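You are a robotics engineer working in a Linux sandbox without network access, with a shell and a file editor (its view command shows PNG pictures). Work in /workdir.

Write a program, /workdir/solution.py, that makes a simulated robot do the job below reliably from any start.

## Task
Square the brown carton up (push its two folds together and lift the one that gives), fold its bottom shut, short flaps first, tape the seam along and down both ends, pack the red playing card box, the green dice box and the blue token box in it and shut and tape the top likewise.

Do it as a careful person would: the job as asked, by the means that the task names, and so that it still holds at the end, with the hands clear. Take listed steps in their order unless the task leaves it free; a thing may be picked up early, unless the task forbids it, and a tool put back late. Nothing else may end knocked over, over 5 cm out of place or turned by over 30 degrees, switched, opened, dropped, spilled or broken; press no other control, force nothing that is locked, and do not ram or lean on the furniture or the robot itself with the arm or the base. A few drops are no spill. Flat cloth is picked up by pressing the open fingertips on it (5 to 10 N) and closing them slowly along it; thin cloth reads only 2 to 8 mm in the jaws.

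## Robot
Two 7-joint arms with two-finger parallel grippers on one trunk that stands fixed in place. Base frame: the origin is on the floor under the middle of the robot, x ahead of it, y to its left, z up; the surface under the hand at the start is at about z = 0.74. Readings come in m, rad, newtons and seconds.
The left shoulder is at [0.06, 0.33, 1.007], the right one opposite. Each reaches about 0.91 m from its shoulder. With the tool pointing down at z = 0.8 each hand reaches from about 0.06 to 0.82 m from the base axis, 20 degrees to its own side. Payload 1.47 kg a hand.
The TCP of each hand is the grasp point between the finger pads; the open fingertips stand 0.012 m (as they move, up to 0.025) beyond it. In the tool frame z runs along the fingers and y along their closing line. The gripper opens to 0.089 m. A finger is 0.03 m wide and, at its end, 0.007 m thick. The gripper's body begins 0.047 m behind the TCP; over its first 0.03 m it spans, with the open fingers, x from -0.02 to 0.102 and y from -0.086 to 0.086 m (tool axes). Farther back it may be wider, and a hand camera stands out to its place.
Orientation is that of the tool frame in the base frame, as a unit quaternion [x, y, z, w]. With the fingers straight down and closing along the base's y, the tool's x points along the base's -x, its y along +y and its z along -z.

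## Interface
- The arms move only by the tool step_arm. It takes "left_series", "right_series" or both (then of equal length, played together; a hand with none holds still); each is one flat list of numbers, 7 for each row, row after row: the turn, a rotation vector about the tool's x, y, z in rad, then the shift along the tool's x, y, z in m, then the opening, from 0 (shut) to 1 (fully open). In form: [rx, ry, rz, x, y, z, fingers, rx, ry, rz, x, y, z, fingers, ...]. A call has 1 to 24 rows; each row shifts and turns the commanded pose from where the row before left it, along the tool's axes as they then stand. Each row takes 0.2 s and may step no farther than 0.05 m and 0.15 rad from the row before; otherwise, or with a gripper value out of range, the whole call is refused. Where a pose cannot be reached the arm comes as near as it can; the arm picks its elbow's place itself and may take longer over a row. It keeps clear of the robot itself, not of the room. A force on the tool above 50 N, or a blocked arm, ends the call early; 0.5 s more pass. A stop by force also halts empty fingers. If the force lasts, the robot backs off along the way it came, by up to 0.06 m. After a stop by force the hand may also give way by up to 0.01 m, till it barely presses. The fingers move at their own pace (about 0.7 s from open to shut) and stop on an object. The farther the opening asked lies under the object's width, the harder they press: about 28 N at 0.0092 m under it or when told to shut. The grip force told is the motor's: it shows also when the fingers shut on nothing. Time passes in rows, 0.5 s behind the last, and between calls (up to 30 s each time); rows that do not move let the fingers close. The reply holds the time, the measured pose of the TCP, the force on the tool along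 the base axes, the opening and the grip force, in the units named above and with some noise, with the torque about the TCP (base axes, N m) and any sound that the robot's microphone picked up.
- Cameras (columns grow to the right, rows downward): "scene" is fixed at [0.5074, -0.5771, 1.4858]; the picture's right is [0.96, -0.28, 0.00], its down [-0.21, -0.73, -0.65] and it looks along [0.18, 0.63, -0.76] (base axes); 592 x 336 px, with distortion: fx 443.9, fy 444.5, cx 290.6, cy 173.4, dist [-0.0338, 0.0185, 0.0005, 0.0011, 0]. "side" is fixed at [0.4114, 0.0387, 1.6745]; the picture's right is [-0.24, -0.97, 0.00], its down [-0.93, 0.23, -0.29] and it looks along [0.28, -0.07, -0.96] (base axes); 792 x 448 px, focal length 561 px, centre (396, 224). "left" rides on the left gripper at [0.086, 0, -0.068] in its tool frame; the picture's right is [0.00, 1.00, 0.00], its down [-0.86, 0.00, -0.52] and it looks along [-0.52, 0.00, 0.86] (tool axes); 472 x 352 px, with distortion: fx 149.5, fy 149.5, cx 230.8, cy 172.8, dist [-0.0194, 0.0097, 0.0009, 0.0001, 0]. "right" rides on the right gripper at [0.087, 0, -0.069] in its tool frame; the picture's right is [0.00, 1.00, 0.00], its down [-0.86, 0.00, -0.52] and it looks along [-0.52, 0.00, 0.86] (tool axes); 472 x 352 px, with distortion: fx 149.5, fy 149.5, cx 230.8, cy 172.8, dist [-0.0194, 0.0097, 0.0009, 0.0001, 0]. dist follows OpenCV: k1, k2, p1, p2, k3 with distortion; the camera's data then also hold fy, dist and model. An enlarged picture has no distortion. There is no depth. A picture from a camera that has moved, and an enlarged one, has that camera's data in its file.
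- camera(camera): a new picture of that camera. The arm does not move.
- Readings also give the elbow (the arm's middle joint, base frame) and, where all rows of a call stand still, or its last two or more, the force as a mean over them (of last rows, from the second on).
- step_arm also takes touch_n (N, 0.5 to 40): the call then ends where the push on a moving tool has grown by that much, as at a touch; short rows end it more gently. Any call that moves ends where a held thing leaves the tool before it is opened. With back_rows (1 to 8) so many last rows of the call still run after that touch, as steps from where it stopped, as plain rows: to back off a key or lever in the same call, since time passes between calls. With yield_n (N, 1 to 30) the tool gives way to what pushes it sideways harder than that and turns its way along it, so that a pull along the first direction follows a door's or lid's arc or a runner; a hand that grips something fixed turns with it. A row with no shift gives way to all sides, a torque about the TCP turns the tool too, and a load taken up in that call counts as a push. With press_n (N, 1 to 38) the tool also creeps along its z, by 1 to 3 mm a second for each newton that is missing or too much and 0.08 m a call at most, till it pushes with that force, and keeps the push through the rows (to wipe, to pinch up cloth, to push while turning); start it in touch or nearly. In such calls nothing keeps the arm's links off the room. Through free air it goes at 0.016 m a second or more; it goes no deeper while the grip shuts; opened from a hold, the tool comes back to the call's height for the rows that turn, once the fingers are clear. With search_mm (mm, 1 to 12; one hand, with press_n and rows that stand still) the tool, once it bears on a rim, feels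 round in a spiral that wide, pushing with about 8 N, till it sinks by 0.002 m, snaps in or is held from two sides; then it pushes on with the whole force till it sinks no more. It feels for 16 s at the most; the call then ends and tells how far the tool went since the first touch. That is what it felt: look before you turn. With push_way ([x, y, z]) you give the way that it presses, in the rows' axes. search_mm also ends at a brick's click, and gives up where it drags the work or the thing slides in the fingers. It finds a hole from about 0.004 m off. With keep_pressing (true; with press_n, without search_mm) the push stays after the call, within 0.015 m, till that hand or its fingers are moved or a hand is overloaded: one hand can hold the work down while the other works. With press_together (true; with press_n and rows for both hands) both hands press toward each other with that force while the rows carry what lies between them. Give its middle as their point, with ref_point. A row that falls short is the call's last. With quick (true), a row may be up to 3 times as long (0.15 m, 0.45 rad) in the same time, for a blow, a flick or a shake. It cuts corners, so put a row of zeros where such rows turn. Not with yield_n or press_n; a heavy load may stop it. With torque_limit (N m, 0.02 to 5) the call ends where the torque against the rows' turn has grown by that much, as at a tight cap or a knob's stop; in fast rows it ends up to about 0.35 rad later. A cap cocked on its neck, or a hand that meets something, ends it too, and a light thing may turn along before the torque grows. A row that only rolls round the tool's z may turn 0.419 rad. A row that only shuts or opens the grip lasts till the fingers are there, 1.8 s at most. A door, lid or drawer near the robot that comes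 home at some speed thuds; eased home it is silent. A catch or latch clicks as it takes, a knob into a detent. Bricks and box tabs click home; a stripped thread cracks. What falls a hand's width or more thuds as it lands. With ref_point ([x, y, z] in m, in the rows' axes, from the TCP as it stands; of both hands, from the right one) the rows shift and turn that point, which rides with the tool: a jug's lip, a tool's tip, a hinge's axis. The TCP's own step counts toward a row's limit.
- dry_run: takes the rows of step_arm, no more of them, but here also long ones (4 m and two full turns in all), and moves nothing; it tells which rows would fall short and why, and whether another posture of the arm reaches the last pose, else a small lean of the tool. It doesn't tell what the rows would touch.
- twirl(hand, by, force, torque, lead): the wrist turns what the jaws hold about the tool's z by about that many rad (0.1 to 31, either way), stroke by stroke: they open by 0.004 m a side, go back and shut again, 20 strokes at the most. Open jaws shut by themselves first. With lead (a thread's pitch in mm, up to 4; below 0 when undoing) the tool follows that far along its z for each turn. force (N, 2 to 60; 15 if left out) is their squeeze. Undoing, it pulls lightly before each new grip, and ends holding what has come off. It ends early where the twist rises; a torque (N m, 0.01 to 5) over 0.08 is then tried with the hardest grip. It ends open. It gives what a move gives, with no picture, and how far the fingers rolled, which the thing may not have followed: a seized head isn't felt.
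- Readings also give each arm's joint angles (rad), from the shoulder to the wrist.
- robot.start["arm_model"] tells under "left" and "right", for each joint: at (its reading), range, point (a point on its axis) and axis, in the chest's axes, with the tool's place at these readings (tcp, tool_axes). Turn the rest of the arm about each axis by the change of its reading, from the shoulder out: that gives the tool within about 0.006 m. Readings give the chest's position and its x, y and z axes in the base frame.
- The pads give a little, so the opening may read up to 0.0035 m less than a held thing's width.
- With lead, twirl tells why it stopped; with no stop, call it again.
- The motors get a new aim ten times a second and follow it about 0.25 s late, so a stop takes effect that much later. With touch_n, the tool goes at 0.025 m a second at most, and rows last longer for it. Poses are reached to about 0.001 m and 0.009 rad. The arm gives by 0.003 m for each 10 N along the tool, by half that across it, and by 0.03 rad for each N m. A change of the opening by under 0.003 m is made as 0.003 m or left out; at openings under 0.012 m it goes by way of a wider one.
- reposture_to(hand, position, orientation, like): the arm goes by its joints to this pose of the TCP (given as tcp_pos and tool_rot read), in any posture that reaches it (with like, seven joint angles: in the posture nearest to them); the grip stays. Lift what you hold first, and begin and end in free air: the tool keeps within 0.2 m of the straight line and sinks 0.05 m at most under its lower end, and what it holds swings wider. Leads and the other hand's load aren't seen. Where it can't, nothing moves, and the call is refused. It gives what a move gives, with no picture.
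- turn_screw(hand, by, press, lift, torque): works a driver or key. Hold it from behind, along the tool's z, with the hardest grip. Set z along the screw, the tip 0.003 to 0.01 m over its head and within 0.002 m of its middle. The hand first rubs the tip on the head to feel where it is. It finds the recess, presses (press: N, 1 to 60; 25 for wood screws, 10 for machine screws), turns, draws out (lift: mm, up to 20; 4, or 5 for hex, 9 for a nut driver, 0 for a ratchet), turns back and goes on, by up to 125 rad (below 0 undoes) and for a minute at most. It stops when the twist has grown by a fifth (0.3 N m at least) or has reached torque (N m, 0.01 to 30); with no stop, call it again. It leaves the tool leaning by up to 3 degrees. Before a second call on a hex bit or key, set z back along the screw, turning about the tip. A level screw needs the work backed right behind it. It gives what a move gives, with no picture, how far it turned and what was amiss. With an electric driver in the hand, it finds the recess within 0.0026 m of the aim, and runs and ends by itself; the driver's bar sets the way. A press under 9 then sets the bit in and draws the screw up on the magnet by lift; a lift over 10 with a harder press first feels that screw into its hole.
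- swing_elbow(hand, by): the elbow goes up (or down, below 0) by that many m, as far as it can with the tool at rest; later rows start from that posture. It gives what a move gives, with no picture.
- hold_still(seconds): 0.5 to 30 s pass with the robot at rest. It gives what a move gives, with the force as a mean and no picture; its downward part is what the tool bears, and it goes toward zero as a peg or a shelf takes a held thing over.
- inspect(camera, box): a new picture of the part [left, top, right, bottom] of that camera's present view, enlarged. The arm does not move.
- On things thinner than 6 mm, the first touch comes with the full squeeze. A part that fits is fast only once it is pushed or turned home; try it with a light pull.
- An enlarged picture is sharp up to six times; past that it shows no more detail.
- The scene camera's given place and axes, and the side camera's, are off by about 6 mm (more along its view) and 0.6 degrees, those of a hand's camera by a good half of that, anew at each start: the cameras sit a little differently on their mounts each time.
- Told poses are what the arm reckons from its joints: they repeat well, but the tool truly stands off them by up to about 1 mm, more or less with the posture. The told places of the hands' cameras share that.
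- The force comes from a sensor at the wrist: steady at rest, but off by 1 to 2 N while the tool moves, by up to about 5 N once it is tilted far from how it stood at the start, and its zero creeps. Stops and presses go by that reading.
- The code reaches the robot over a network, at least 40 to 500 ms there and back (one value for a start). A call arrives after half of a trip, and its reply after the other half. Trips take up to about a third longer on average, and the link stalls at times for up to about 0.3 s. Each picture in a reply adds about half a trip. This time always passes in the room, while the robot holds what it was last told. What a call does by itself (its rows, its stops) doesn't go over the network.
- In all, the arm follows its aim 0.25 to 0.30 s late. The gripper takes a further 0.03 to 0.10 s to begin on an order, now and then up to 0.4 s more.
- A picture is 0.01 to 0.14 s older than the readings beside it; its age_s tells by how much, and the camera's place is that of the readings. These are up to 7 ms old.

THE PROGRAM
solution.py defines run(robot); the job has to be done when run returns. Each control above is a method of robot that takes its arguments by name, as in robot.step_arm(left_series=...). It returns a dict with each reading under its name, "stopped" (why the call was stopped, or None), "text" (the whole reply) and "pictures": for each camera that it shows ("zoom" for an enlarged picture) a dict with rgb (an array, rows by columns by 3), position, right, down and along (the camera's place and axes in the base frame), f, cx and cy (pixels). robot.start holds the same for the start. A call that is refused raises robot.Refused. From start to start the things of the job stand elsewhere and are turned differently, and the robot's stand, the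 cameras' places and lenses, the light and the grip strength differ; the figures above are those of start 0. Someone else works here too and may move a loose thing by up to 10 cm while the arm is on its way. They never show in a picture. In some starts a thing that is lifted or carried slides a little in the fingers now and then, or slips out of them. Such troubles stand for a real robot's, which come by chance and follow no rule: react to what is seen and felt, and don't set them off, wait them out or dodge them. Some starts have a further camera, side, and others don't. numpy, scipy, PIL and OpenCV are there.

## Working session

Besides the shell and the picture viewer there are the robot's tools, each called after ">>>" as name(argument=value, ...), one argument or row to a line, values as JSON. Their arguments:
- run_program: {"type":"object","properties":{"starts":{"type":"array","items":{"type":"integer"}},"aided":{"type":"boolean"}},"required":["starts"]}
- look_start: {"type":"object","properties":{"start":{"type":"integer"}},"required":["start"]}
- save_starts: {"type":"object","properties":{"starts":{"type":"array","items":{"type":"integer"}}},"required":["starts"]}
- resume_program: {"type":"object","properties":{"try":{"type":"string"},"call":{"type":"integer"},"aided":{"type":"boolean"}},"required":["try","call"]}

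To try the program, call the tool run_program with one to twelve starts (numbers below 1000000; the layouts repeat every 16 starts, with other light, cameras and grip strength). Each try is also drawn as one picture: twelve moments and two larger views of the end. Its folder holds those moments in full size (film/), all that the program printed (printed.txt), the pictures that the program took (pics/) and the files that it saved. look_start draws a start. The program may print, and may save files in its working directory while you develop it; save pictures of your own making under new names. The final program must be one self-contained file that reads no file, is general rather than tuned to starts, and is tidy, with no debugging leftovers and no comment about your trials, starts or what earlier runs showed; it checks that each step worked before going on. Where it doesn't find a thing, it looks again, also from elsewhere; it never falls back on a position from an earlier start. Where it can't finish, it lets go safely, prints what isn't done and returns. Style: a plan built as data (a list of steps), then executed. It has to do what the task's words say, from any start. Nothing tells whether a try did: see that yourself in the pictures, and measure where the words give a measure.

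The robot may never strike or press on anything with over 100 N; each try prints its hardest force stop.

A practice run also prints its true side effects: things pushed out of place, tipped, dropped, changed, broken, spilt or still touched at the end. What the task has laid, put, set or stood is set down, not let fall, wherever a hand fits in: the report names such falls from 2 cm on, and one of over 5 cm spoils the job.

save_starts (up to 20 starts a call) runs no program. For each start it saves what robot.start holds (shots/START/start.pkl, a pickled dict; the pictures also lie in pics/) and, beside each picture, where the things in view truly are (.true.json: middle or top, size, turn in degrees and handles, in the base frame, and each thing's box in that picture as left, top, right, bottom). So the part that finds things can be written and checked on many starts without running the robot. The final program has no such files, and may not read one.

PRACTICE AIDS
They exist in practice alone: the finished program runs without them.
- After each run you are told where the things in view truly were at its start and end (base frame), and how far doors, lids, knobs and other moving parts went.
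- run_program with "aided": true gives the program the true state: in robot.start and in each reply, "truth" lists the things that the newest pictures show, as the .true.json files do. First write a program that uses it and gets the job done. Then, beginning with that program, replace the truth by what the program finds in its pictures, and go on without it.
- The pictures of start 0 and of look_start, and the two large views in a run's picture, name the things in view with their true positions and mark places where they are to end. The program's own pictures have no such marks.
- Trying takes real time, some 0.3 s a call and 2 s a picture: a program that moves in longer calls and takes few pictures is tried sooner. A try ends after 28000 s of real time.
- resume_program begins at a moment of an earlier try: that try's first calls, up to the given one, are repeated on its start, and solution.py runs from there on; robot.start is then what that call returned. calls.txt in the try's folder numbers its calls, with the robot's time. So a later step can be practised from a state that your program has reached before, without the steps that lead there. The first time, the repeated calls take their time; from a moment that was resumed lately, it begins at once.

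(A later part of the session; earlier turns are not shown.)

```bash
cd /workdir; cat src/i_flat.py src/j_fold.py; python dev/brief.py 052
```

```text
# ---------------------------------------------------------------------------- steps: from flat to square

def find_carton(bench):
    """Finds the flat carton. Three views of it from each hand then tell how the cameras sit on their mounts."""
    rig, shots = bench.rig, []
    coarse, fine = (Outline(lambda: bench.shape("carton"), spacing=spacing) for spacing in (0.012, 0.008))
    for views in bench.overviews():
        place, contrast = spot(views, LOOKS["carton"], Place(0.55, -0.2, 0), 0.35)
        fit = coarse.refine(views, coarse.search(views, place, 0.04, 180, 0.008, 4))
        if contrast > 0.15 and fit.support > 0.35:
            break
    else:
        raise Failure("the carton is not to be seen")
    flat = bench.places["carton"] = fit.place._replace(yaw=wrap(fit.place.yaw + 90) - 90)
    for turn, height in ((125, 0.32), (85, 0.2), (40, 0.32)):
        poses = {}
        for hand, arm in rig.arms.items():
            pos = np.array([min(flat.x, 0.55), flat.y - 0.13 * SIDE[hand], TABLE + height])
            poses[hand] = arm.within_reach(Pose(pos, tool_axes(-Z, heading(yaw_of(pos - arm.shoulder) - SIDE[hand] * turn)), 1.0))
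        rig.move(**poses)
        for hand in HANDS:
            view = rig.picture(hand, edge_points(bench.blocks("carton"), 0.03), 0.02)
            shots.append((hand, rig.measured(hand), view, fine.refine([view], coarse.search([view], flat, 0.02, 6))))
    if any(fit.support < 0.4 or fit.place.distance(flat) > 0.016 for *_, fit in shots):
        raise Failure("the views of the carton do not agree")
    rig.mount_error = mount_errors(shots, fine)


def find_the_rest(bench):
    views = bench.seek(["gun", *BOXES])
    bench.front = border(views, Place(0.2, -0.25, 0), 0.4, 0.7, 0, 1)[0]
    bench.places["leaflet"] = border(views, bench.front.shifted(0.28), 0.35, 0.42, 0.35, -1)[0]
    bench.leftmost = max(bench.front.local(bench.places[name].at())[1] for name in BOXES)


def make_room(bench):
    """Slides the flat carton under two fingertips to where both hands have room and reach to square it."""
    rig, cost = bench.rig, squaring_cost(bench)
    goal = cheapest(cost, Place(0.5, -0.25, -90), 0.18, 24)
    for _ in range(6):
        flat = bench.view_carton()
        if cost(flat) < cost(goal) + 1 or flat.distance(goal) < 0.006 and abs(flat.yaw - goal.yaw) < 3:
            return
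        route = sliding_route(bench, goal)
        spots = sliding_spots(bench, route)
        rig.approach(**series([on_flat(rig, flat, spots, 0.14)] + [on_flat(rig, place, spots, 0) for place in route]))
        bench.confirm("carton")
        rig.move(rest=2, **on_flat(rig, flat, spots, 0.008))
        rig.tare(*HANDS)
        gap = rig.bear(lambda gap: on_flat(rig, flat, spots, gap), -0.003, 6, 0.0006, -0.009)
        rig.move(step=0.012, **series([on_flat(rig, place, spots, gap) for place in route]))
        bench.places["carton"] = route[-1]
    raise Failure("the carton does not follow the hands")


def square(bench):
    """Opens the walls, bends them well past square and lets them come back slowly."""
    rig, any_angle = bench.rig, {WALLS: np.arange(2, 120, 6)}
    if bench.attempt:
        bench.view_carton(choices=any_angle)
        if bench.angles[WALLS] < 12:
            make_room(bench)
    start = np.clip(bench.angles[WALLS], 2, 90)
    base = bench.carton.shifted(-WIDTH / 2 * cos(bench.angles[WALLS]))
    ready = on_folds(base, start, 0.009)
    rig.approach(**{hand: [pose.moved(0.13 * Z), pose, on_folds(base, 90, 0)[hand]] for hand, pose in ready.items()})
    bench.confirm("carton")
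    rig.move(step=0.012, rest=2, **ready)
    rig.tare(*HANDS)
    if start < 12:
        break_folds(rig, base)
    rig.move(step=0.008, turn=0.05, **series([on_folds(base, angle, -0.0035) for angle in np.linspace(max(start, 30), 90, 7)]))
    rig.shift("right", -0.002 * Z)
    rig.move(step=0.02, left=[at_fold(base, "left", along, height, 27) for along, height in ((-0.106, 0.02), (-0.12, 0.08), (-0.24, 0.2))])
    rig.move(step=0.013, rest=2, right=[on_folds(base, angle, -0.002)["right"] for angle in range(94, 140, 5)])
    rig.move(step=0.008, rest=2, right=[on_folds(base, angle, -0.002)["right"].moved(np.interp(angle, (90, 120), (0.004, 0)) * Z)
                                        for angle in range(135, 89, -5)])
    rig.shift("right", 0.012 * Z, step=0.002)
    bench.places["carton"], bench.angles[WALLS] = base, 90
    bench.view_carton(choices=any_angle)
    if abs(bench.angles[WALLS] - 90) > 13:
        raise Failure("the walls are not square")


def break_folds(rig, base):
    """Pushes the two folds together, harder each time, and lifts the right one until the walls have opened to 30 degrees."""
    lifting = [on_folds(base, angle, gap) for angle, gap in ((9, -0.014), (15, -0.009), (22, -0.005), (30, -0.004))]
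    rig.bear(lambda gap: on_folds(base, 0, gap), -0.006, 8, 0.0007, -0.014)
    rig.move(step=0.003, **on_folds(base, 8, -0.007))
    for force in (29, 36, 42):
        rig.bear(lambda gap: on_folds(base, 8, gap), -0.0007 * force, force, 0.0007, -0.04)
        rig.move(step=0.008, **series(lifting))
        if np.linalg.norm(rig.force("right") - rig.force("left")) < 20:
            return
        rig.move(step=0.008, **series(lifting[::-1]))
    rig.move(step=0.004, **series([on_folds(base, 0, -0.007), on_folds(base, 0, 0.009)]))
    raise Failure("the folds do not give")


# ---------------------------------------------------------------------------- steps: rolling and folding

# From stance to stance: where the hands clamp (toward the robot, up) and how far the right fingers are spread.
CLAMPS = {("lying", "on flaps"): (0.015, 0.032, 0.55), ("on flaps", "lying"): (0.04, 0.015, 0.35),
          ("lying", "upright"): (0.023, 0.03, 0.35)}


def roll(bench, stance):
    """Clamps the carton between both hands and sets it on the work place in a stance, rolling it away from the robot."""
    rig, start = bench.rig, bench.view_carton()
    goal, low, high, turn = work_place(bench), MIDDLE[bench.stance], MIDDLE[stance], 90 * (stance != bench.stance)
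    *hold, spread = CLAMPS.get((bench.stance, stance), (0, 0.012, 0.35))
    carry = 0.045 if crowding(bench, WORK_ROOM[:1], 0.005)(start.toward(goal, 0.5)) else 0.012

    def hands(share, lift, gap, grip=spread):
        height = low * cos(turn * share) + high * sin(turn * share) + lift
        return clamping(start.toward(goal, share), height, turn * share, hold, gap, grip)

    def set_down(share):
        rig.move(step=0.004, rest=1, **hands(share, 0, gap))
        rig.move(step=0.004, **hands(share, 0, 0.004, spread + 0.1))
        away = clamping(start.toward(goal, share), (low, high)[share] + 0.1, 60 * share, hold, 0.06)
        rig.move(step=0.02, **series([hands(share, 0, 0.025), away]))

    rig.approach(**series([hands(0, bench.top - low + 0.07, 0.06), hands(0, 0, 0), *(hands(part / 6, carry, 0) for part in range(7))]))
    rig.move(**hands(0, 0.07, 0.05))
    rig.settle(*HANDS)
    bench.confirm("carton")
    rig.move(step=0.025, rest=2, **hands(0, 0, 0.015))
    rig.tare(*HANDS)
    gap = rig.bear(lambda gap: hands(0, 0, gap), -0.004, 8 + 2 * len(bench.packed), 0.0005, -0.016)
    way = [hands(share, carry, gap) for share in np.linspace(0, 1, 13)]
    try:
        rig.move(step=0.02, **series(way))
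    except Failure:
        reached = np.argmin([np.linalg.norm(pair["right"].pos - rig.aim["right"].pos) for pair in way])
        rig.move(step=0.02, **series(way[reached::-1]))
        set_down(0)
        raise
    set_down(1)
    bench.doubts = [(goal, *bench.state[1:])]
    bench.state = (goal, stance, (90, 0, 0, 0, 0), 90) if stance == "lying" else (goal, stance, bench.angles, bench.lower)
    bench.view_carton(choices={WALLS: np.arange(74, 107, 4)})
    if bench.stance != stance:
        raise Failure("the carton has not rolled over")
    if abs(bench.angles[WALLS] - 90) > 4 + bench.attempt:
        raise Failure("the carton does not stand square")


def bend_flaps(bench, flaps, poses, goal, rest):
    """Bends two opposite flaps to an angle and eases them back to where they should rest. Returns their folds.

    At first the fingers wipe toward the hinges, which presses the light carton down so that it does not slide.
    """
    rig, any_fold = bench.rig, dict.fromkeys(flaps, np.arange(-80, max(goal, 20) * 0.5 + 40, 4))
    hands = partial(poses, bench.view_carton(choices=any_fold), bench.stance)
    start, way = bench.angles[list(flaps)], np.sign(goal)
    upright = way * np.maximum(way * start, 0)
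    rig.approach(**series([raised(hands(start, 0.01, 0.06), 0.08), hands(goal / 2), hands(goal)]))
    rig.move(**hands(start, 0.01, 0.06))
    rig.move(step=0.012, rest=1, **series([hands(folds, 0, np.interp(abs(folds - upright).min(), (0, 40), (0.06, 0.04)))
                                           for folds in np.linspace(upright, goal, abs(goal) // 10)]))
    rig.move(step=0.012, **series([hands(fold) for fold in np.linspace(goal, rest - 15 * way, 8)[1:]]))
    bench.angles[list(flaps)] = rest
    bench.view_carton(choices=any_fold)
    return bench.angles[list(flaps)]


def fold_short_flaps(bench):
    """Bends both short flaps far in, so that they spring back to level."""
    if bend_flaps(bench, (LEFT, RIGHT), on_short_flaps, 165, 90).min() < 76:
        raise Failure("a short flap has sprung back too far")


def fold_long_flaps(bench):
    """Folds both long flaps down; they spring back half way."""
    if bend_flaps(bench, (NEAR, FAR), on_long_flaps, 92, 42).min() < 25:
        raise Failure("a long flap is not folded")


def spread_flaps(bench):
    """Bends the long flaps outward to make room for a hand."""
    if bend_flaps(bench, (NEAR, FAR), partial(on_long_flaps, face=-1, tilt=20), -110, -56).max() > -42:
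        raise Failure("a long flap is still in the way")
052_start0 F>26: {4: 30}
  4@39 fit 0.81 {} 0.7 3.5 0.1
  5@73 fit 0.39 {0: 92} -30.0 -12.8 6.2
  7@90 stopped in row 10 (left hand): the force on the tool passed its limit at 58 N (the readings are from after the stop); the commanded pose is now the me
  7@90 Failure('the arm was stopped: stopped in row 10 (left hand): the force on the tool passed its limit at 58 N (the readings are from after the stop); th
  7@98 stopped in row 8 (left hand): the force on the tool passed its limit at 59 N (the readings are from after the stop); the commanded pose is now the mea
  7@98 Failure('the arm was stopped: stopped in row 8 (left hand): the force on the tool passed its limit at 59 N (the readings are from after the stop); the
  7@106 stopped in row 8 (left hand): the force on the tool passed its limit at 61 N (the readings are from after the stop); the commanded pose is now the mea
  7@106 Failure('the arm was stopped: stopped in row 8 (left hand): the force on the tool passed its limit at 61 N (the readings are from after the stop); the
052_start12 F>26: {}
  1@19 sight gun True 5.9 32.2 -50.0
  4@62 stopped in row 6 (left hand): the force on the tool passed its limit at 50 N (the readings are from after the stop); the commanded pose is now the mea
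  4@62 Failure('the arm was stopped: stopped in row 6 (left hand): the force on the tool passed its limit at 50 N (the readings are from after the stop); the
  4@79 stopped in row 6 (left hand): the force on the tool passed its limit at 51 N (the readings are from after the stop); the commanded pose is now the mea
  4@79 Failure('the arm was stopped: stopped in row 6 (left hand): the force on the tool passed its limit at 51 N (the readings are from after the stop); the
  4@108 stopped in row 6 (left hand): the force on the tool passed its limit at 50 N (the readings are from after the stop); the commanded pose is now the mea
  4@108 Failure('the arm was stopped: stopped in row 6 (left hand): the force on the tool passed its limit at 50 N (the readings are from after the stop); the
052_start13 F>26: {4: 44}
  5@97 fit 0.48 {0: 89} 29.1 3.3 -1.7
  9@181 Failure('a part of the seam is bare') check_tape:1574<check_tape:1925<tape:1558
  9@193 fit 0.54 {} 22.1 5.8 0.5
  9@193 Failure('the carton is not where it was') confirm:1181<tape:1533
  9@247 Failure('a part of the seam is bare') check_tape:1574<check_tape:1925<tape:1558
052_start7 F>26: {4: 31}
  1@21 sight green True 1.0 11.2 1.5
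  5@97 fit 0.36 {0: 87} 27.4 -2.0 -1.0
  9@179 fit 0.46 {} -1.5 -1.7 0.6
  9@181 Failure('a part of the seam is bare') check_tape:1574<check_tape:1925<tape:1558
  9@193 fit 0.38 {} 0.3 -0.6 0.0
  9@194 fit 0.34 {} -130.7 -100.1 -25.1
  9@194 Failure('the carton is not where it was') confirm:1181<tape:1533
  9@206 fit 0.40 {} 0.3 -0.2 -0.1
  9@252 Failure('a part of the seam is bare') check_tape:1574<check_tape:1925<tape:1558
```

```bash
cd /workdir; cat src/f_paths.py src/k_tape.py
```

```text
# ---------------------------------------------------------------------------- poses at the carton

def series(pairs):
    """Pairs of poses, one after the other, as a list for each hand."""
    return {hand: [pair[hand] for pair in pairs] for hand in HANDS}


def raised(pair, by):
    return {hand: pose.moved(by * Z) for hand, pose in pair.items()}


def over_end(place, hand, tilt):
    """A hand that leans out over its end of the carton, its camera on the right."""
    return leaning(SIDE[hand] * place.along, tilt, place.along)


def beside(place, height):
    """Both hands open above the carton's ends, their cameras looking at it."""
    return {"left": Pose(place.at(-0.17, -0.04, height), leaning(-place.along, 15, heading(35)), 1.0),
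            "right": Pose(place.at(0.15, 0, height), leaning(place.along, 15), 1.0)}


def fingering(arm, point, gap):
    """Shut fingertips on top of a point, the hand leaning toward its shoulder as far as reach demands."""
    back = (arm.shoulder - point) * (1, 1, 0)
    tilt = np.interp(np.linalg.norm(back), (0.55, 0.7, 0.86), (0, 18, 50))
    return touching(point, Z, leaning(unit(back), tilt, SIDE[arm.hand] * np.cross(Z, back)), 0.0, gap)


def on_flat(rig, flat, spots, gap):
    points = {hand: flat.at(along, 0, np.interp(along, (-0.17, -0.03), (0.007, 0.012))) for hand, along in zip(HANDS, spots)}
    return {hand: fingering(rig.arms[hand], point, gap) for hand, point in points.items()}


def at_fold(base, hand, along, height, tilt):
    """The inner corner of the shut fingertips at a point, measured from the middle of the wall that lies on the table."""
    rot = leaning(SIDE[hand] * base.along, tilt)
    return Pose(base.at(along, 0, height) - rot @ (-0.015, 0, tip_length(0)), rot, 0.0)


def on_folds(base, square, gap):
    """The left hand behind the fold that stays and the right hand on the one that rises, with the walls opened to an angle."""
    tilt = np.interp(square, (45, 90), (5, 27))
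    rise = max(WIDTH * sin(square) + np.interp(square, (30, 90, 120), (0.0015, -0.0015, 0.0015)), 0.006)
    return {"left": at_fold(base, "left", -LENGTH / 2 - 1.2 * gap, 0.033 * sin(tilt) - 0.0008, tilt),
            "right": at_fold(base, "right", LENGTH / 2 + WIDTH * cos(square) + 0.9 * gap, rise, np.interp(square, (22, 75), (8, 0)))}


def clamping(place, height, rolled, hold, gap, grip=0.35):
    """Both hands on the carton's ends, `hold` (toward the robot, up) off its middle, its top rolled away by an angle.

    The right hand turns the carton with its spread fingers; one corner of the left fingertips is the pivot.
    """
    spin = turn_matrix(-np.radians(rolled) * place.along)
    middle = place.at(height=height) + spin @ (hold[1] * Z - hold[0] * place.across)
    wrist = spin @ (Z * cos(45) - place.across * sin(45))
    return {"left": touching(middle - END * place.along, -place.along, leaning(-place.along, 42, heading(place.yaw + 130)), 0.0, gap),
            "right": touching(middle + END * place.along, place.along, tool_axes(-place.along * cos(51) - wrist * sin(51), -wrist), grip, gap)}


def on_flap(hinge, out, fold, reach, rot, gap, face=1):
    """Shut fingertips on the outer face (or the inner one, -1) of a flap that is folded in by an angle."""
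    if fold * face < 0:  # it leans toward the fingers and meets them with its edge
        fold, reach, gap = 0, reach - 1.2 * FLAP * (1 - cos(fold)), gap + FLAP * abs(sin(fold))
    return touching(hinge + reach * (Z * cos(fold) - out * sin(fold)), face * (out * cos(fold) + Z * sin(fold)),
                    rot, 0.0, BOARD / 2 + gap)


def on_short_flaps(place, stance, folds, gap=0.0, reach=0.04):
    return {hand: on_flap(place.at(side * (END - BOARD / 2), 0, MIDDLE[stance] + SHORT_HINGE), side * place.along,
                          fold, reach, over_end(place, hand, np.interp(fold, (130, 165), (20, 8))), gap)
            for (hand, side), fold in zip(SIDE.items(), np.broadcast_to(folds, 2))}


def on_long_flaps(place, stance, folds, gap=0.0, reach=0.04, face=1, tilt=32):
    """The left hand on the near flap and the right hand on the far one."""
    return {hand: on_flap(place.at(0.018 * side, side * (FLANK - BOARD / 2), MIDDLE[stance] + LONG_HINGE), side * place.across,
                          fold, reach, over_end(place, hand, tilt), gap, face)
            for (hand, side), fold in zip(SIDE.items(), np.broadcast_to(folds, 2))}


def on_lid(place, stance, along, across, bearing, tilt, grip, gap):
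    """The left hand's fingertips on the shut flaps, the wrist tilted to the left and turned to the far side by a bearing."""
    return touching(place.at(along, across, MIDDLE[stance] + LID), Z, leaning(heading(place.yaw + 180 - bearing), tilt, Z), grip, gap)


def on_gun(place, lift=0.0, grip=0.55):
    """The right hand on the handle of the lying gun, tilted so that the handle's tail bears against its body."""
    return Pose(place.at(-0.055, GUN_HANDLE[1], GUN_MIDDLE + 0.0025 + lift), leaning(-place.along, 46, place.along), grip)


def carrying(held, origin, axes):
    """The hand's pose that gives a held thing an origin and axes."""
    rot = axes @ held.rot.T
    return Pose(origin - rot @ held.pos, rot, held.grip)


def taping(place, stance, held, along, height, lean, facing=0.0, push=0.0):
    """The right hand with the gun's roller at a point over the lid, the handle leaning the way it goes, to the left.

    The pose allows for the arm's give under a push on a surface that faces up (0), right (90) or left (-90).
    """
    nose = -Z * cos(lean) + place.along * sin(lean)
    axes = np.column_stack([nose, np.cross(nose, place.across), -place.across])
    force = -push * (Z * cos(facing) + place.along * sin(facing))
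    swing = place.along * cos(lean - 10) + Z * sin(lean - 10)
    give = force * (0.0008, 0.0008, 0.0004) + 0.0012 * swing * (swing @ force)
    return carrying(held, place.at(along, 0, MIDDLE[stance] + LID + height) + give - axes @ GUN_ROLLER, axes)


class Grasp(NamedTuple):
    """How a hand holds a box: which way its fingers close, its tilt about that line, how far off the middle, and its turn in the carton."""
    hand: str
    turn: float
    tilt: float
    offset: float
    turn_inside: float

    def pose(self, colour, place, lift=0.0, margin=0.0):
        """The hand at a box that stands `lift` above the table, with a margin between each finger and the box."""
        place, size = place.shifted(turn=self.turn), BOXES[colour]
        grip = min((size[int(self.turn) // 90 % 2] + 2 * margin) / FULL_OPENING, 1.0)
        rot = leaning(place.across, self.tilt)
        tips = place.at(0, self.offset, lift + max(size[2] - 0.016, 0.005 + 0.015 * abs(sin(self.tilt))))
        return Pose(tips - rot[:, 2] * tip_length(0.63), rot, grip)


SEAM_HOLD = (-0.06, 0.0, 0, 36)      # along, across, bearing and tilt of the left hand: on both flaps,
SIDE_HOLD = (-0.062, 0.061, 25, 50)  # and out of the gun's way


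# ---------------------------------------------------------------------------- steps: taping

ON_END, ON_LID = END + ROLLER_RADIUS, ROLLER_RADIUS
# The roller's way: along, height, the gun's lean, and which way the surface faces (None round a corner).
STRIP_START = [(ON_END, -0.065, 5, 90), (ON_END, -0.036, 5, 90), (ON_END, -0.008, 5, 90), (ON_END, 0.002, 5, None),
               (0.108, 0.012, 5, None), (0.093, ON_LID + 0.003, 5, None), (0.093, ON_LID, 5, 0), (0.07, ON_LID, 5, 0),
               (0.045, ON_LID, 5, 0)]
STRIP_REST = [(0.02, ON_LID, 10, 0), (-0.005, ON_LID, 12, 0), (-0.03, ON_LID, 18, 0), (-0.055, ON_LID, 28, 0),
              (-0.078, ON_LID, 38, 0), (-0.095, ON_LID, 46, 0), (-0.111, 0.009, 49, None), (-ON_END - 0.004, -0.002, 49, None),
              (-ON_END - 0.004, -0.01, 49, None)]
STRIP_END = [(-ON_END, height, 49, -90) for height in (-0.01, -0.03, -0.05, -0.067)]
ROLLER_FORCE = 6.5


def take_gun(bench):
    rig = bench.rig
    if rig.holding["right"]:
        return
    rig.rise(FREE_AIR, ["right"])
    rig.approach(right=[on_gun(bench.places["gun"], lift) for lift in (0.28, 0, 0.37)])
    rig.move(right=on_gun(bench.places["gun"], 0.14))
    if not bench.sight("gun", "right"):
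        bench.seek(["gun"])
        raise Failure("the tape gun is not where it was")
    place = bench.places["gun"]
    rig.move(right=on_gun(place, 0.07))
    rig.settle("right")
    bench.confirm("gun", ["right"])
    if rig.move(step=0.01, touch=10, right=on_gun(place)):
        raise Failure("the hand meets something above the handle")
    rig.seize("right", "gun", 0.0)
    if abs(rig.width("right") - 0.022) > 0.004:
        rig.holding["right"] = None
        raise Failure("it is not the handle that is between the fingers")
    rig.shift("right", 0.06 * Z, step=0.006)


def tape(bench):
    """With the left hand holding the flaps down, rolls one strip up the right end, along the seam and down the left end."""
    take_gun(bench)
    rig, stance = bench.rig, bench.stance
    grasped = on_gun(Place(0, 0, 0))
    held = Pose((TABLE * Z - grasped.pos) @ grasped.rot, grasped.rot.T, 0.0)
    ready = taping(bench.carton.shifted(END + 0.12, 0, -20), "on flaps", held, 0, 0.1, 5)
    rig.rise(FREE_AIR + GUN_HANG, ["right"])
    rig.approach((-5, 65), right=[ready] + [taping(bench.carton, stance, held, *where) for *where, _ in STRIP_START + STRIP_REST + STRIP_END])
    place = bench.view_carton(["left"])
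    held = bench.in_hand("right", grasped)
    push = ROLLER_FORCE

    def gun(*where):
        return taping(place, stance, held, *where)

    def left(hold, grip, gap):
        return on_lid(place, stance, *hold, grip, gap)

    def roll_along(way):
        nonlocal push
        for *where, facing in way:
            if facing is None:
                rig.move(step=0.007, right=gun(*where))
                push = ROLLER_FORCE
                continue
            for _ in range(4):
                rig.move(step=0.007, turn=0.06, rest=2, right=gun(*where, facing, push))
                missing = ROLLER_FORCE - rig.force("right") @ (Z * cos(facing) + place.along * sin(facing))
                push += np.clip(0.8 * missing, -5, 5)
                if missing < 2:
                    break
            else:
                raise Failure("the roller does not bear on the carton")

    rig.approach((25, 85), left=[left(SEAM_HOLD, 0.75, 0.12), left(SEAM_HOLD, 0, 0), left(SIDE_HOLD, 0, 0)])
    bench.confirm("carton", ["left"])
    rig.move(rest=2, left=left(SEAM_HOLD, 0.75, 0.05))
    rig.tare("left")
    rig.move(step=0.005, left=[left(SEAM_HOLD, grip, gap) for grip, gap in ((0.65, 0.02), (0.5, 0), (0.3, -0.003))])
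    rig.bear(lambda gap: {"left": left(SEAM_HOLD, 0.2, gap)}, -0.008, 17, 0.0005, -0.02)
    rig.move(rest=2, right=[gun(ON_END + 0.04, 0.0, 5), gun(ON_END + 0.015, -0.062, 5)])
    rig.tare("right")
    rig.sounds.clear()
    roll_along(STRIP_START)
    if "rip" not in rig.sounds:
        raise Failure("the tape has not taken hold")
    bench.doubts, bench.angles[NEAR:] = [bench.state], 90
    rig.move(step=0.02, rest=2, left=[left(SEAM_HOLD, 0.3, 0.025), left(SIDE_HOLD, 0.0, 0.025), left(SIDE_HOLD, 0.0, 0.008)])
    rig.tare("left")
    rig.bear(lambda gap: {"left": left(SIDE_HOLD, 0.0, gap)}, -0.009, 21, 0.0005, -0.022)
    roll_along(STRIP_REST)
    rig.tare("right")
    roll_along(STRIP_END)
    for lean in (43, 39, 35, 31):  # till the blade has cut the tape
        if [sound for sound in rig.sounds if sound in ("rip", "snap")][-1:] == ["rip"]:
            rig.move(step=0.005, turn=0.05, rest=2, right=gun(*STRIP_END[-1][:2], lean, -90, push))
    rig.move(step=0.006, right=gun(-ON_END - 0.02, -0.066, 35))
    rig.move(left=[left(SIDE_HOLD, 0.0, 0.02), left(SIDE_HOLD, 0.0, 0.04).moved(0.03 * place.across)])
    rig.move(step=0.025, right=[gun(-ON_END - 0.02, 0.06, 25), gun(0.0, 0.08, 10), ready])
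    bench.view_carton(["left"])
    check_tape(bench)


def check_tape(bench):
    """Compares the colour on the seam with the board's beside it, along the lid and down both ends."""
    if bench.angles[NEAR:].min() < 80:
        raise Failure("the flaps have sprung open")
    run, across = np.meshgrid(np.arange(-0.135, 0.136, 0.005), (0, -0.04, 0.04))
    points = bench.carton.world(np.dstack([np.clip(run, -END, END), across,
                                           MIDDLE[bench.stance] + LID - np.maximum(abs(run) - END, 0)])).reshape(-1, 3)
    taped = abs(abs(run[0]) - END) < 0.011
    for hand in HANDS:
        view = bench.rig.picture(hand, points, 0.02)
        colour = view.tones_at(points)[:, 2].reshape(run.shape)
        taped |= view.shows(points, bench.blocks("carton")).reshape(run.shape).all(0) & (colour[0] - colour[1:].mean(0) > 0.15)
    if np.sum(~taped) > 1:
        raise Failure("a part of the seam is bare")


def return_gun(bench):
    rig, place = bench.rig, bench.places["gun"]
    if rig.holding["right"]:
        rig.rise(FREE_AIR + GUN_HANG - 0.04, ["right"])
        rig.approach(right=[on_gun(place, lift, 0.0) for lift in (0.37, 0, 0.3)])
        rig.move(right=on_gun(place, 0.08, 0.0))
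        rig.settle("right")
        laid = carrying(bench.in_hand("right", on_gun(Place(0, 0, 0))), place.at(), place.axes)
        rig.move(step=0.02, right=laid.moved(0.025 * Z))
        rig.lower("right", laid, on_gun(place).grip)
    rig.move(step=0.02, right=on_gun(place, 0.14))
    if not bench.sight("gun", "right"):
        bench.seek(["gun"])
    rig.rise(FREE_AIR, ["right"])
    rig.approach(right=[beside(bench.carton, FREE_AIR)["right"]])
```

```bash
cd /workdir; cat src/e_rig.py src/g_bench.py
```

```text
# ---------------------------------------------------------------------------- the robot

class Rig:
    """The robot: it takes its hands along paths of poses, and pictures with their cameras."""

    def __init__(self, robot):
        self.robot = robot
        self.troubles = (Failure, robot.Refused, ValueError)
        self.reading = dict(robot.start)
        self.arms = {hand: Arm(hand, robot.start["arm_model"][hand], np.array(robot.start["chest position"])) for hand in HANDS}
        self.aim = {hand: self.measured(hand, 1.0) for hand in HANDS}
        self.lens = {hand: View.of(robot.start["pictures"][hand]).placed(pose.rot.T, -pose.pos @ pose.rot)
                     for hand, pose in self.aim.items()}
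        self.mount_error = {hand: np.zeros(6) for hand in HANDS}
        self.zero = {hand: np.zeros(3) for hand in HANDS}
        self.holding = dict.fromkeys(HANDS)
        self.sounds = []
        self.obstacles = list  # gives the blocks that the arms keep away from

    def call(self, name, **arguments):
        reply = getattr(self.robot, name)(**arguments)
        self.reading.update(reply)
        for line in re.findall(r"heard: (.*)", reply["text"]):
            self.sounds += re.findall(r"\w+", line)
        return reply

    def measured(self, hand, grip=None):
        rot = Rotation.from_quat(self.reading[hand + "_tool_rot"]).as_matrix()
        return Pose(np.array(self.reading[hand + "_tcp_pos"]), rot, self.aim[hand].grip if grip is None else grip)

    def force(self, hand):
        return self.reading[hand + "_wrist_force"] - self.zero[hand]

    def tare(self, *hands):
        self.zero.update({hand: np.array(self.reading[hand + "_wrist_force"]) for hand in hands})

    def width(self, hand):
        return self.reading[hand + "_gripper_width"]

    def joints(self, hand):
        return np.array(self.reading[hand + "_joint angles"])

    def move(self, step=0.04, turn=0.13, rest=0, touch=None, **ways):
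        """Takes hands through their poses, in time with each other. True where a touch ended the move."""
        ways = {hand: way if isinstance(way, list) else [way] for hand, way in ways.items()}
        return self.play({hand: path + path[-1:] * rest for hand, path in subdivided(self.aim, ways, step, turn).items()}, touch)

    def play(self, paths, touch):
        arguments = {"touch_n": touch} if touch else {}
        while any(paths.values()):
            for hand, path in paths.items():
                rows = []
                for pose in path[:24]:
                    last, self.aim[hand] = self.aim[hand], pose
                    rows += [*turn_vector(last.rot.T @ pose.rot), *(pose.pos - last.pos) @ last.rot, pose.grip]
                arguments[hand + "_series"] = [float(number) for number in rows]
            reply = self.call("step_arm", **arguments)
            stop = reply["stopped"]
            if stop or "out of reach" in reply["text"]:
                self.aim.update({hand: self.measured(hand) for hand in paths})
                if not stop:
                    raise Failure("a hand cannot reach its place")
                if "held thing left" not in stop:
                    if touch and "as much as was asked" in stop:
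                        return True
                    raise Failure("the arm was stopped: " + stop)
                self.check_holds()
                row = re.search(r"row (\d+)", stop)
                done = int(row.group(1)) if row else 24
                return self.move(step=0.02, touch=touch, **{hand: path[done:] or path[-1:] for hand, path in paths.items()})
            self.check_holds()
            paths = {hand: path[24:] for hand, path in paths.items()}
        return False

    def check_holds(self):
        for hand, name in self.holding.items():
            if name and self.width(hand) < self.aim[hand].grip * FULL_OPENING + 0.0015:
                self.holding[hand] = None
                raise Failure(f"the {TITLES[name]} is not between the fingers")

    def shift(self, hand, by, **options):
        return self.move(**{hand: self.aim[hand].moved(by)}, **options)

    def bear(self, poses_at, gap, force, give, deepest):
        """Narrows a gap until the hands in `poses_at(gap)` push with a force; `give` is in m per N. Returns that gap."""
        outward = {hand: unit(pose.pos - poses_at(0)[hand].pos) for hand, pose in poses_at(0.01).items()}
        for _ in range(8):
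            self.move(step=0.004, rest=2, **poses_at(gap))
            missing = force - np.mean([self.force(hand) @ way for hand, way in outward.items()])
            if abs(missing) < 1.5:
                return gap
            if gap <= deepest:
                break
            gap = max(gap - np.clip(missing * give, -0.006, 0.006), deepest)
        raise Failure("the hands do not meet what they should press on")

    def grip(self, **openings):
        self.move(**{hand: self.aim[hand].opened(grip) for hand, grip in openings.items()})

    def seize(self, hand, name, grip):
        self.holding[hand] = name
        self.grip(**{hand: grip})

    def lower(self, hand, pose, opening):
        """Lowers what a hand holds until it bears, which it should do near a pose, and opens the fingers."""
        self.move(step=0.004, touch=3, **{hand: pose.moved(-0.008 * Z)})
        if self.aim[hand].pos[2] > pose.pos[2] + 0.018:
            raise Failure(f"the {TITLES[self.holding[hand]]} meets something on its way down")
        self.holding[hand] = None
        self.grip(**{hand: opening})

    def back_off(self, hands):
        """Takes hands off what they press on and up into free air. They keep only what they are meant to hold."""
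        self.settle(*hands)
        poses = {}
        for hand in hands:
            pose, force = self.aim[hand], np.maximum(self.force(hand), (-np.inf, -np.inf, 0))
            caught = not self.holding[hand] and self.width(hand) > pose.grip * FULL_OPENING + 0.002
            poses[hand] = pose.moved(0.015 * force / max(np.linalg.norm(force), 5)).opened(1.0 if caught else pose.grip)
        self.move(step=0.004, **poses)
        self.rise(FREE_AIR, hands, step=0.015)

    def settle(self, *hands):
        """In free air: takes the measured pose as the start of the next move, which then makes up for any drift."""
        self.aim.update({hand: self.measured(hand) for hand in hands})

    def approach(self, elbow=(-12, 70), **ways):
        """In free air: takes hands to the first poses of their ways, in postures from which the arms follow the rest with ease."""
        for hand, way in ways.items():
            arm, joints = self.arms[hand], self.joints(hand)
            free = FREE_AIR + GUN_HANG * (self.holding[hand] == "gun")
            high = arm.lifted(way[0] if len(ways) == 1 else way[0]._replace(pos=self.aim[hand].pos), free)
            effort = partial(arm.effort, elbow=elbow, obstacles=self.obstacles())
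            direct, anew = (subdivided({hand: start}, {hand: lead + way}, 0.08, 0.25)[hand]
                            for start, lead in ((self.aim[hand], arm.way_round(self.aim[hand], way[0])), (high, [])))
            options = [(effort(joints, direct), ())]
            if options[0][0] > 2:
                options += [(2 + effort(start, anew) + 0.15 * np.sum((start - joints)[:6] ** 2), tuple(start))
                            for swivel in np.linspace(elbow[0], elbow[1] - 10, 5) for start in arm.postures(high, swivel)]
            cost, start = min(options)
            if cost == np.inf:
                raise Failure("a hand cannot reach its place")
            if start:
                self.rise(free, ways)
                self.reposture(hand, high, np.array(start))
        self.move(**{hand: self.arms[hand].way_round(self.aim[hand], way[0]) for hand, way in ways.items()})
        self.settle(*ways)

    def reposture(self, hand, pose, joints):
        """Goes to a pose by the joints, if need be in stages."""
        arm = self.arms[hand]
        start = self.joints(hand)
        for parts in (1, 2, 4):
            try:
                for share in np.arange(1, parts + 1) / parts:
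                    like = start + share * (joints - start)
                    pos, rot = (pose.pos, pose.rot) if share == 1 else arm.forward(like)[:2]
                    pos = np.r_[pos[:2], max(pos[2], min(pose.pos[2], self.aim[hand].pos[2]))]
                    stop = self.call("reposture_to", hand=hand, position=pos.tolist(), like=like.tolist(),
                                     orientation=Rotation.from_matrix(rot).as_quat().tolist())["stopped"]
                    self.settle(hand)
                    if stop:
                        raise Failure("the arm was stopped: " + stop)
                return
            except self.robot.Refused:
                start = self.joints(hand)
        raise Failure("the arm finds no way to its next posture")

    def rise(self, height, hands=HANDS, **options):
        """Takes hands straight up to a height over the table, if they are lower."""
        low = {hand: self.arms[hand].lifted(self.aim[hand], height) for hand in hands if self.aim[hand].pos[2] < TABLE + height - 0.01}
        if low:
            self.move(**low, **options)

    def picture(self, hand, points=None, margin=0.0):
        """A new picture from a hand's camera, enlarged to show the given points with a margin around them."""
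        poses = {each: self.measured(each, self.width(each) / FULL_OPENING) for each in HANDS}
        lens = self.lens[hand].placed(poses[hand].rot, poses[hand].pos)
        low, high = np.zeros(2), lens.size
        if points is not None:
            pixels = lens.project(np.concatenate([points + margin * way for way in (X, Y, -X, -Y)]))
            low = np.clip(pixels.min(0) - 4, 0, lens.size - 60)
            high = np.clip(pixels.max(0) + 4, low + 60, lens.size)
        view = View.of(self.call("inspect", camera=hand, box=[int(edge) for edge in (*low, *high)])["pictures"]["zoom"])
        view.in_the_way = [block for pose in poses.values() for block in hand_blocks(pose)[1:]]
        return corrected(view, poses[hand], self.mount_error[hand])


# ---------------------------------------------------------------------------- what is known of the table

WALLS, NEAR, RIGHT, FAR, LEFT = range(5)  # the carton's angles: between its walls, and the folds of its upper flaps


class Bench:
    """Where the things are and what state the carton is in, kept up to date by looking."""

    def __init__(self, rig):
        self.rig = rig
        self.places = {}
        self.front = None        # the table's front edge, heading into the table
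        self.leftmost = None     # how far to the left along that edge the table is known to go
        self.stance = "lying"
        self.angles = np.array([2.0, 0, 0, 0, 0])
        self.lower = 0           # the fold of the lower flaps
        self.doubts = []         # other states that the carton may be in
        self.packed = {}         # the boxes in the carton, and how high they lie
        self.grasp = None        # of the box that was picked up last
        self.attempt = 0         # how often the present step has been tried before
        rig.obstacles = partial(self.blocks, "carton", "leaflet")

    @property
    def carton(self):
        return self.places["carton"]

    @property
    def state(self):
        return self.carton, self.stance, self.angles.copy(), self.lower

    @state.setter
    def state(self, state):
        self.places["carton"], self.stance, self.angles[:], self.lower = state

    @property
    def top(self):
        """The height of the carton's highest point."""
        return edge_points(self.blocks("carton"), 0.03)[:, 2].max() - TABLE

    def shape(self, name):
        if name == "carton":
            return carton_blocks(self.stance, self.angles[0], self.angles[1:], self.lower)
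        return {"gun": gun_blocks, "leaflet": leaflet_blocks}.get(name, lambda: box_blocks(name, self.packed.get(name, 0.0)))()

    def blocks(self, *names):
        return [block for name in names if name in self.places for block in stood(self.shape(name), self.places[name])]

    def others(self, *names):
        return self.blocks(*(name for name in self.places if name not in names and name not in self.packed))

    def overviews(self):
        """Pictures of the whole table from high up, each time with two more from elsewhere."""
        views = []
        self.rig.rise(0.35)
        for x, left, right in ((0.47, 0.04, -0.55), (0.56, 0.14, -0.38), (0.40, -0.06, -0.66)):
            ways = {hand: [Pose(np.array([x, y, TABLE + 0.37]), tool_axes(-Z, -SIDE[hand] * Y), 1.0)]
                    for hand, y in zip(HANDS, (left, right)) if not self.rig.holding[hand]}
            self.rig.approach(**ways)
            views += [self.rig.picture(hand) for hand in ways]
            yield views

    def sight(self, name, hand, reaches=(0.025, 0.15)):
        """Looks for the gun or a box near its known place, from where the hand is. True if it is there."""
        look = LOOKS[name]._replace(height=LOOKS[name].height + self.packed.get(name, 0.0))
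        outline = Outline(lambda: self.shape(name), spacing=0.005)
        for reach in reaches:
            views = [self.rig.picture(hand, edge_points(self.blocks(name), 0.02), reach + 0.02)]
            views[0].in_the_way += self.blocks("carton")[:8]
            place, contrast = spot(views, look, self.places[name], reach, self.blocks(*{"gun", "red"} - {name, *self.packed}))
            fit = outline.refine(views, outline.search(views, place, 0.012, 12 if name == "gun" else 90, 0.003, 4))
            if contrast > 0.17 and fit.support > 0.5:
                self.places[name] = fit.place
                return True
        return False

    def in_hand(self, hand, grasped):
        """How the thing in a hand hangs, as a pose in the tool's axes; `grasped` is the hand at the thing lying at the origin."""
        name, pose = self.rig.holding[hand], self.rig.measured(hand)
        rot = grasped.rot @ pose.rot.T
        points = (edge_points(stood(self.shape(name), Place(0, 0, 0)), 0.02) - grasped.pos) @ rot + pose.pos
        views = [self.rig.picture(hand, points, 0.02).placed(rot, grasped.pos - rot @ pose.pos)]

        def hanging(droop, sunk):
            pivot, spin = grasped.pos - TABLE * Z, turn_matrix(np.radians(droop) * grasped.rot[:, 1])
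            return spin, pivot - spin @ pivot - 0.001 * sunk * Z

        outline = Outline(lambda *slip: [block.placed(*hanging(*slip)) for block in self.shape(name)], (0, 0), 0.004)
        shapes = list(itertools.product(range(-12, 13, 4), range(-3, 10, 3)))
        fit = outline.refine(views, outline.search(views, Place(0, 0, 0), 0.015, 0, 0.003, shapes=shapes))
        if fit.support < 0.4:
            raise Failure(f"the {TITLES[name]} is not in the hand as it should be")
        spin, shift = hanging(*fit.angles)
        return Pose((fit.place.world(shift) - grasped.pos) @ grasped.rot, grasped.rot.T @ fit.place.axes @ spin, pose.grip)

    def seek(self, names):
        """Looks all over the table for the gun or for boxes."""
        missing = list(names)
        for views in self.overviews():
            for name in list(missing):
                self.places[name] = spot(views, LOOKS[name], Place(0.55, -0.25, 0), 0.65, self.blocks(*{"gun"} - {name}))[0]
                free = [hand for hand in HANDS if not self.rig.holding[hand]]
                if self.sight(name, min(free, key=lambda hand: abs(self.rig.aim[hand].pos[1] - self.places[name].y)), (0.025,)):
                    missing.remove(name)
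            if not missing:
                return views
        raise Failure("not found: " + ", ".join(TITLES[name] for name in missing))

    def fit_carton(self, views, reach, turn, choices):
        """Matches the carton with pictures. The angles that have choices are measured, the others kept."""
        def build(*free):
            angles = self.angles.copy()
            angles[list(choices)] = free
            return carton_blocks(self.stance, angles[0], angles[1:], self.lower)

        coarse, fine = (Outline(build, self.angles[list(choices)], spacing) for spacing in (0.014, 0.008))
        place = self.carton if reach < 0.03 else coarse.search(views, self.carton, reach, turn, 0.008, 5)
        shapes = [(angle, *coarse.angles[1:]) for angle in choices.get(WALLS, ())]
        place = coarse.search(views, place, 0.02 + 0.001 * len(shapes), 12, shapes=shapes)
        if choices:
            coarse.angles = coarse.bend(views, place, dict(enumerate(choices.values())))
            place = coarse.search(views, place, 0.008, 3, 0.002, 1.5)
            coarse.angles = coarse.bend(views, place, dict(enumerate(choices.values())))
        return fine.refine(views, place, coarse.angles)

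    def sight_carton(self, hands=HANDS, choices=None, reaches=((0.02, 12), (0.13, 40))):
        """Looks for the carton near its known place, from where the hands are. True if it is there."""
        choices = choices or {}
        for reach, turn in reaches:
            views = [self.rig.picture(hand, edge_points(self.blocks("carton"), 0.03), reach) for hand in hands]
            fits = []
            for self.state in (*self.doubts, self.state):
                fits.append((self.fit_carton(views, reach, turn, choices), self.state))
            fit, state = max(fits, key=lambda each: each[0].support)
            if fit.support > 0.45:
                self.state, self.doubts = (fit.place, *state[1:]), []
                self.angles[list(choices)] = fit.angles
                return True
        return False

    def stand_by(self, hands=HANDS, rise=0.0):
        """Takes hands to their places above the carton's ends."""
        height = max(self.top, 0.12) + 0.08 + rise
        poses = beside(self.carton._replace(yaw=np.clip(self.carton.yaw, -115, -70)), height)
        self.rig.rise(height - 0.03, hands)
        self.rig.approach(**{hand: [self.rig.arms[hand].within_reach(poses[hand])] for hand in hands})

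    def view_carton(self, hands=HANDS, choices=None):
        """Measures the carton from above its ends, if need be from higher up and farther around."""
        for rise, reaches in ((0.0, ((0.02, 12), (0.13, 40))), (0.12, ((0.02, 12), (0.2, 60)))):
            self.stand_by(hands, rise)
            if self.sight_carton(hands, choices, reaches):
                return self.carton
        raise Failure("the carton is not to be seen as it should stand")

    def confirm(self, name, hands=HANDS):
        """A last look before touching a thing."""
        before = self.places[name]
        seen = self.sight_carton(hands) if name == "carton" else self.sight(name, hands[0])
        after = self.places[name]
        if not seen or before.distance(after) > 0.008 or abs(wrap(after.yaw - before.yaw, 90)) > 6:
            raise Failure(f"the {TITLES[name]} is not where it was")
        self.places[name] = before
```

```bash
cd /workdir; awk '$1>=48 && $1<=64' runs/052_start12/log.txt | cut -c1-260; echo; awk '$1>=56 && $1<=73' runs/052_start13/log.txt | cut -c1-200
```

```text
48 FIT lying n2 at [  0.46   -0.431 -75.218] sup 0.62 {} ERR -1.3 -0.2 -0.1 z -67.2 | walls 2 flaps [0, 0, 0, 0] 0.4s
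48 ===== 4 square the carton
49 t84 square>approach L F[-0.3 -0.1  0.5] w0.0/20 e0.3 sw-7 q[0.2 1.1 2.8] R F[-0.3  0.3  0. ] w0.0/23 e0.8 sw-19 q[0.4 1.2 0.4] 
51 FIT lying n2 at [  0.461  -0.43  -75.267] sup 0.62 {} ERR -0.6 0.9 -0.1 z -67.4 | walls 2 flaps [None, 0, None, 0] 0.4s
52 t88 square L F[-0.5 -0.1  0.9] w0.0/21 e0.8 sw-7 q[0.2 0.8 2.7] R F[-0.3  0.3  0. ] w0.0/23 e1.0 sw-22 q[0.6 0.9 0.3] 
53 t90 square>break_folds>bear L F[-7.8 16.   7. ] w0.0/22 e6.1 sw-7 q[0.2 0.9 2.7] R F[ 3.3 -7.4 -0.2] w0.0/22 e5.1 sw-21 q[0.6 0.9 0.3] 
54 t91 square>break_folds>bear L F[-3.3  7.6  3.5] w0.0/22 e2.3 sw-7 q[0.2 0.9 2.7] R F[ 0.5 -2.7  0.5] w0.0/22 e2.6 sw-21 q[0.6 0.9 0.3] 
55 t92 square>break_folds>bear L F[-6.  13.1  5.7] w0.0/22 e4.3 sw-7 q[0.2 0.9 2.7] R F[ 2.1 -5.8 -0.2] w0.0/22 e4.0 sw-21 q[0.6 0.9 0.3] 
56 t94 square>break_folds>bear L F[-3.2  7.4  3.4] w0.0/22 e2.6 sw-7 q[0.2 0.9 2.7] R F[ 0.3 -3.8  0.5] w0.0/22 e2.8 sw-21 q[0.6 0.9 0.3] 
57 t95 square>break_folds>bear L F[-6.  13.1  5.8] w0.0/22 e4.4 sw-7 q[0.2 0.9 2.7] R F[ 2.  -5.8 -0.1] w0.0/22 e4.0 sw-21 q[0.6 0.9 0.3] 
58 t96 square>break_folds>bear L F[-3.2  7.4  3.4] w0.0/22 e2.7 sw-7 q[0.2 0.9 2.7] R F[ 0.5 -2.9  0.8] w0.0/22 e2.8 sw-21 q[0.6 0.9 0.3] 
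59 t97 square>break_folds>bear L F[-6.  13.1  5.9] w0.0/22 e4.7 sw-7 q[0.2 0.9 2.7] R F[ 1.9 -6.   0.1] w0.0/22 e4.2 sw-21 q[0.6 0.9 0.3] 
60 t99 square>break_folds>bear L F[-3.7  9.5  4.2] w0.0/22 e2.9 sw-7 q[0.2 0.9 2.7] R F[ 0.3 -4.1  0.5] w0.0/22 e2.9 sw-21 q[0.6 0.9 0.3] 
61 t100 square>break_folds L F[-5.7 14.8  6.9] w0.0/22 e5.1 sw-7 q[0.2 0.9 2.8] R F[  3.4 -11.4  -0.9] w0.0/22 e9.5 sw-21 q[0.6 0.9 0.4] 
62 t102 square>break_folds>bear L F[-0.4  1.5  0.2] w0.0/21 e18.0 sw-8 q[0.2 1.  2.8] R F[ 0.1 -1.  -0.6] w0.0/23 e24.9 sw-20 q[0.5 0.9 0.4] TEXT stopped in row 6 (left hand): the force on the tool passed its limit at 50 N (the readings are from after the stop
62 TROUBLE Failure('the arm was stopped: stopped in row 6 (left hand): the force on the tool passed its limit at 50 N (the readings are from after the stop); the commanded pose is now the measured one') play:767<move:747<bear:789<break_folds:1365<square:1345
63 t104 let_go>let_go>back_off L F[ 0.   0.1 -0.4] w0.0/20 e1.8 sw-8 q[0.2 1.  2.8] R F[0.1 0.  0.1] w0.0/23 e0.4 sw-20 q[0.5 0.9 0.4] 
64 t108 let_go>let_go>back_off L F[ 0.   0.  -0.4] w0.0/20 e0.8 sw-6 q[0.1 1.5 2.8] R F[ 0.1 -0.1 -0.1] w0.0/23 e1.7 sw-16 q[0.3 1.6 0.6] 

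56 FIT lying n2 at [  0.332  -0.347 -91.423] sup 0.80 {} ERR 0.3 -0.8 0.2 z -67.3 | walls 2 flaps [0, 0, 0, 0] 0.4s
56 ===== 4 square the carton
57 t90 square>approach L F[ 0.1 -0.3  0.1] w0.0/16 e0.4 sw2 q[0.  0.9 2.6] R F[ 0.6 -0.1  0. ] w0.0/16 e1.3 sw2 q[0.1 1.  0.8] 
59 FIT lying n2 at [  0.332  -0.346 -91.688] sup 0.77 {} ERR 0.4 -0.5 -0.1 z -67.3 | walls 2 flaps [0, 0, 0, 0] 0.4s
60 t94 square L F[-0.4  0.8  2.8] w0.0/16 e0.6 sw3 q[0.  0.6 2.6] R F[ 0.2 -0.1 -0.1] w0.0/17 e0.7 sw-0 q[0.2 0.6 0.7] 
61 t96 square>break_folds>bear L F[-1.  11.5  5.4] w0.0/14 e6.0 sw3 q[-0.   0.6  2.6] R F[ -0.4 -10.7  -0.1] w0.0/14 e6.8 sw-0 q[0.2 0.5 0.7] 
62 t97 square>break_folds>bear L F[0.  6.1 2.9] w0.0/14 e3.5 sw3 q[-0.   0.6  2.6] R F[-0.1 -7.  -0.3] w0.0/14 e5.1 sw-0 q[0.2 0.5 0.7] 
63 t99 square>break_folds L F[-1.  13.2  6.2] w0.0/14 e7.0 sw3 q[-0.   0.6  2.6] R F[  0.1 -11.9   0. ] w0.0/14 e8.3 sw0 q[0.2 0.6 0.8] 
64 t101 square>break_folds>bear L F[-6.  40.4 18.5] w0.0/14 e20.0 sw3 q[-0.   0.7  2.6] R F[ -1.6 -34.1   4.9] w0.0/14 e22.7 sw0 q[0.2 0.6 0.8] 
65 t103 square>break_folds>bear L F[-1.4 24.4  9.8] w0.0/14 e13.3 sw3 q[-0.   0.7  2.6] R F[  0.5 -25.5   3.5] w0.0/14 e18.0 sw0 q[0.2 0.6 0.8] 
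66 t104 square>break_folds>bear L F[-3.3 31.5 13.1] w0.0/14 e16.7 sw3 q[-0.   0.7  2.6] R F[ -1.1 -29.8   3.9] w0.0/14 e20.2 sw0 q[0.2 0.6 0.8] 
67 t105 square>break_folds>bear L F[-3.  29.3 12. ] w0.0/14 e15.3 sw3 q[-0.   0.7  2.6] R F[ -1.4 -28.2   4. ] w0.0/14 e19.3 sw0 q[0.2 0.6 0.8] 
68 t108 square>break_folds L F[2.2 5.  1.8] w0.0/14 e3.9 sw3 q[-0.   0.6  2.6] R F[-0.5 -8.8  2.9] w0.0/15 e6.8 sw1 q[0.1 0.7 0.9] 
69 t113 square L F[ 1.   2.7 -0.7] w0.0/14 e2.5 sw14 q[0.3 0.1 2.2] R F[ 0.8 -1.7  8.2] w0.0/14 e6.1 sw-7 q[0.1 1.  1.2] 
70 t114 square L F[ 0.4  2.9 -0.8] w0.0/14 e2.1 sw15 q[0.3 0.1 2.2] R F[ 0.3 -1.3  7. ] w0.0/14 e5.9 sw-8 q[0.1 1.  1.3] 
71 t115 square R F[-1.3 -0.8 10.7] w0.0/14 e7.7 sw-8 q[0.1 1.  1.3] 
72 t119 square L F[ 0.6 -0.9 -3. ] w0.0/16 e0.9 sw-14 q[0.8 0.8 1.7] 
73 t122 square R F[-3.2 -9.2 24. ] w0.0/14 e12.1 sw-15 q[0.3 0.9 1.5] 
```

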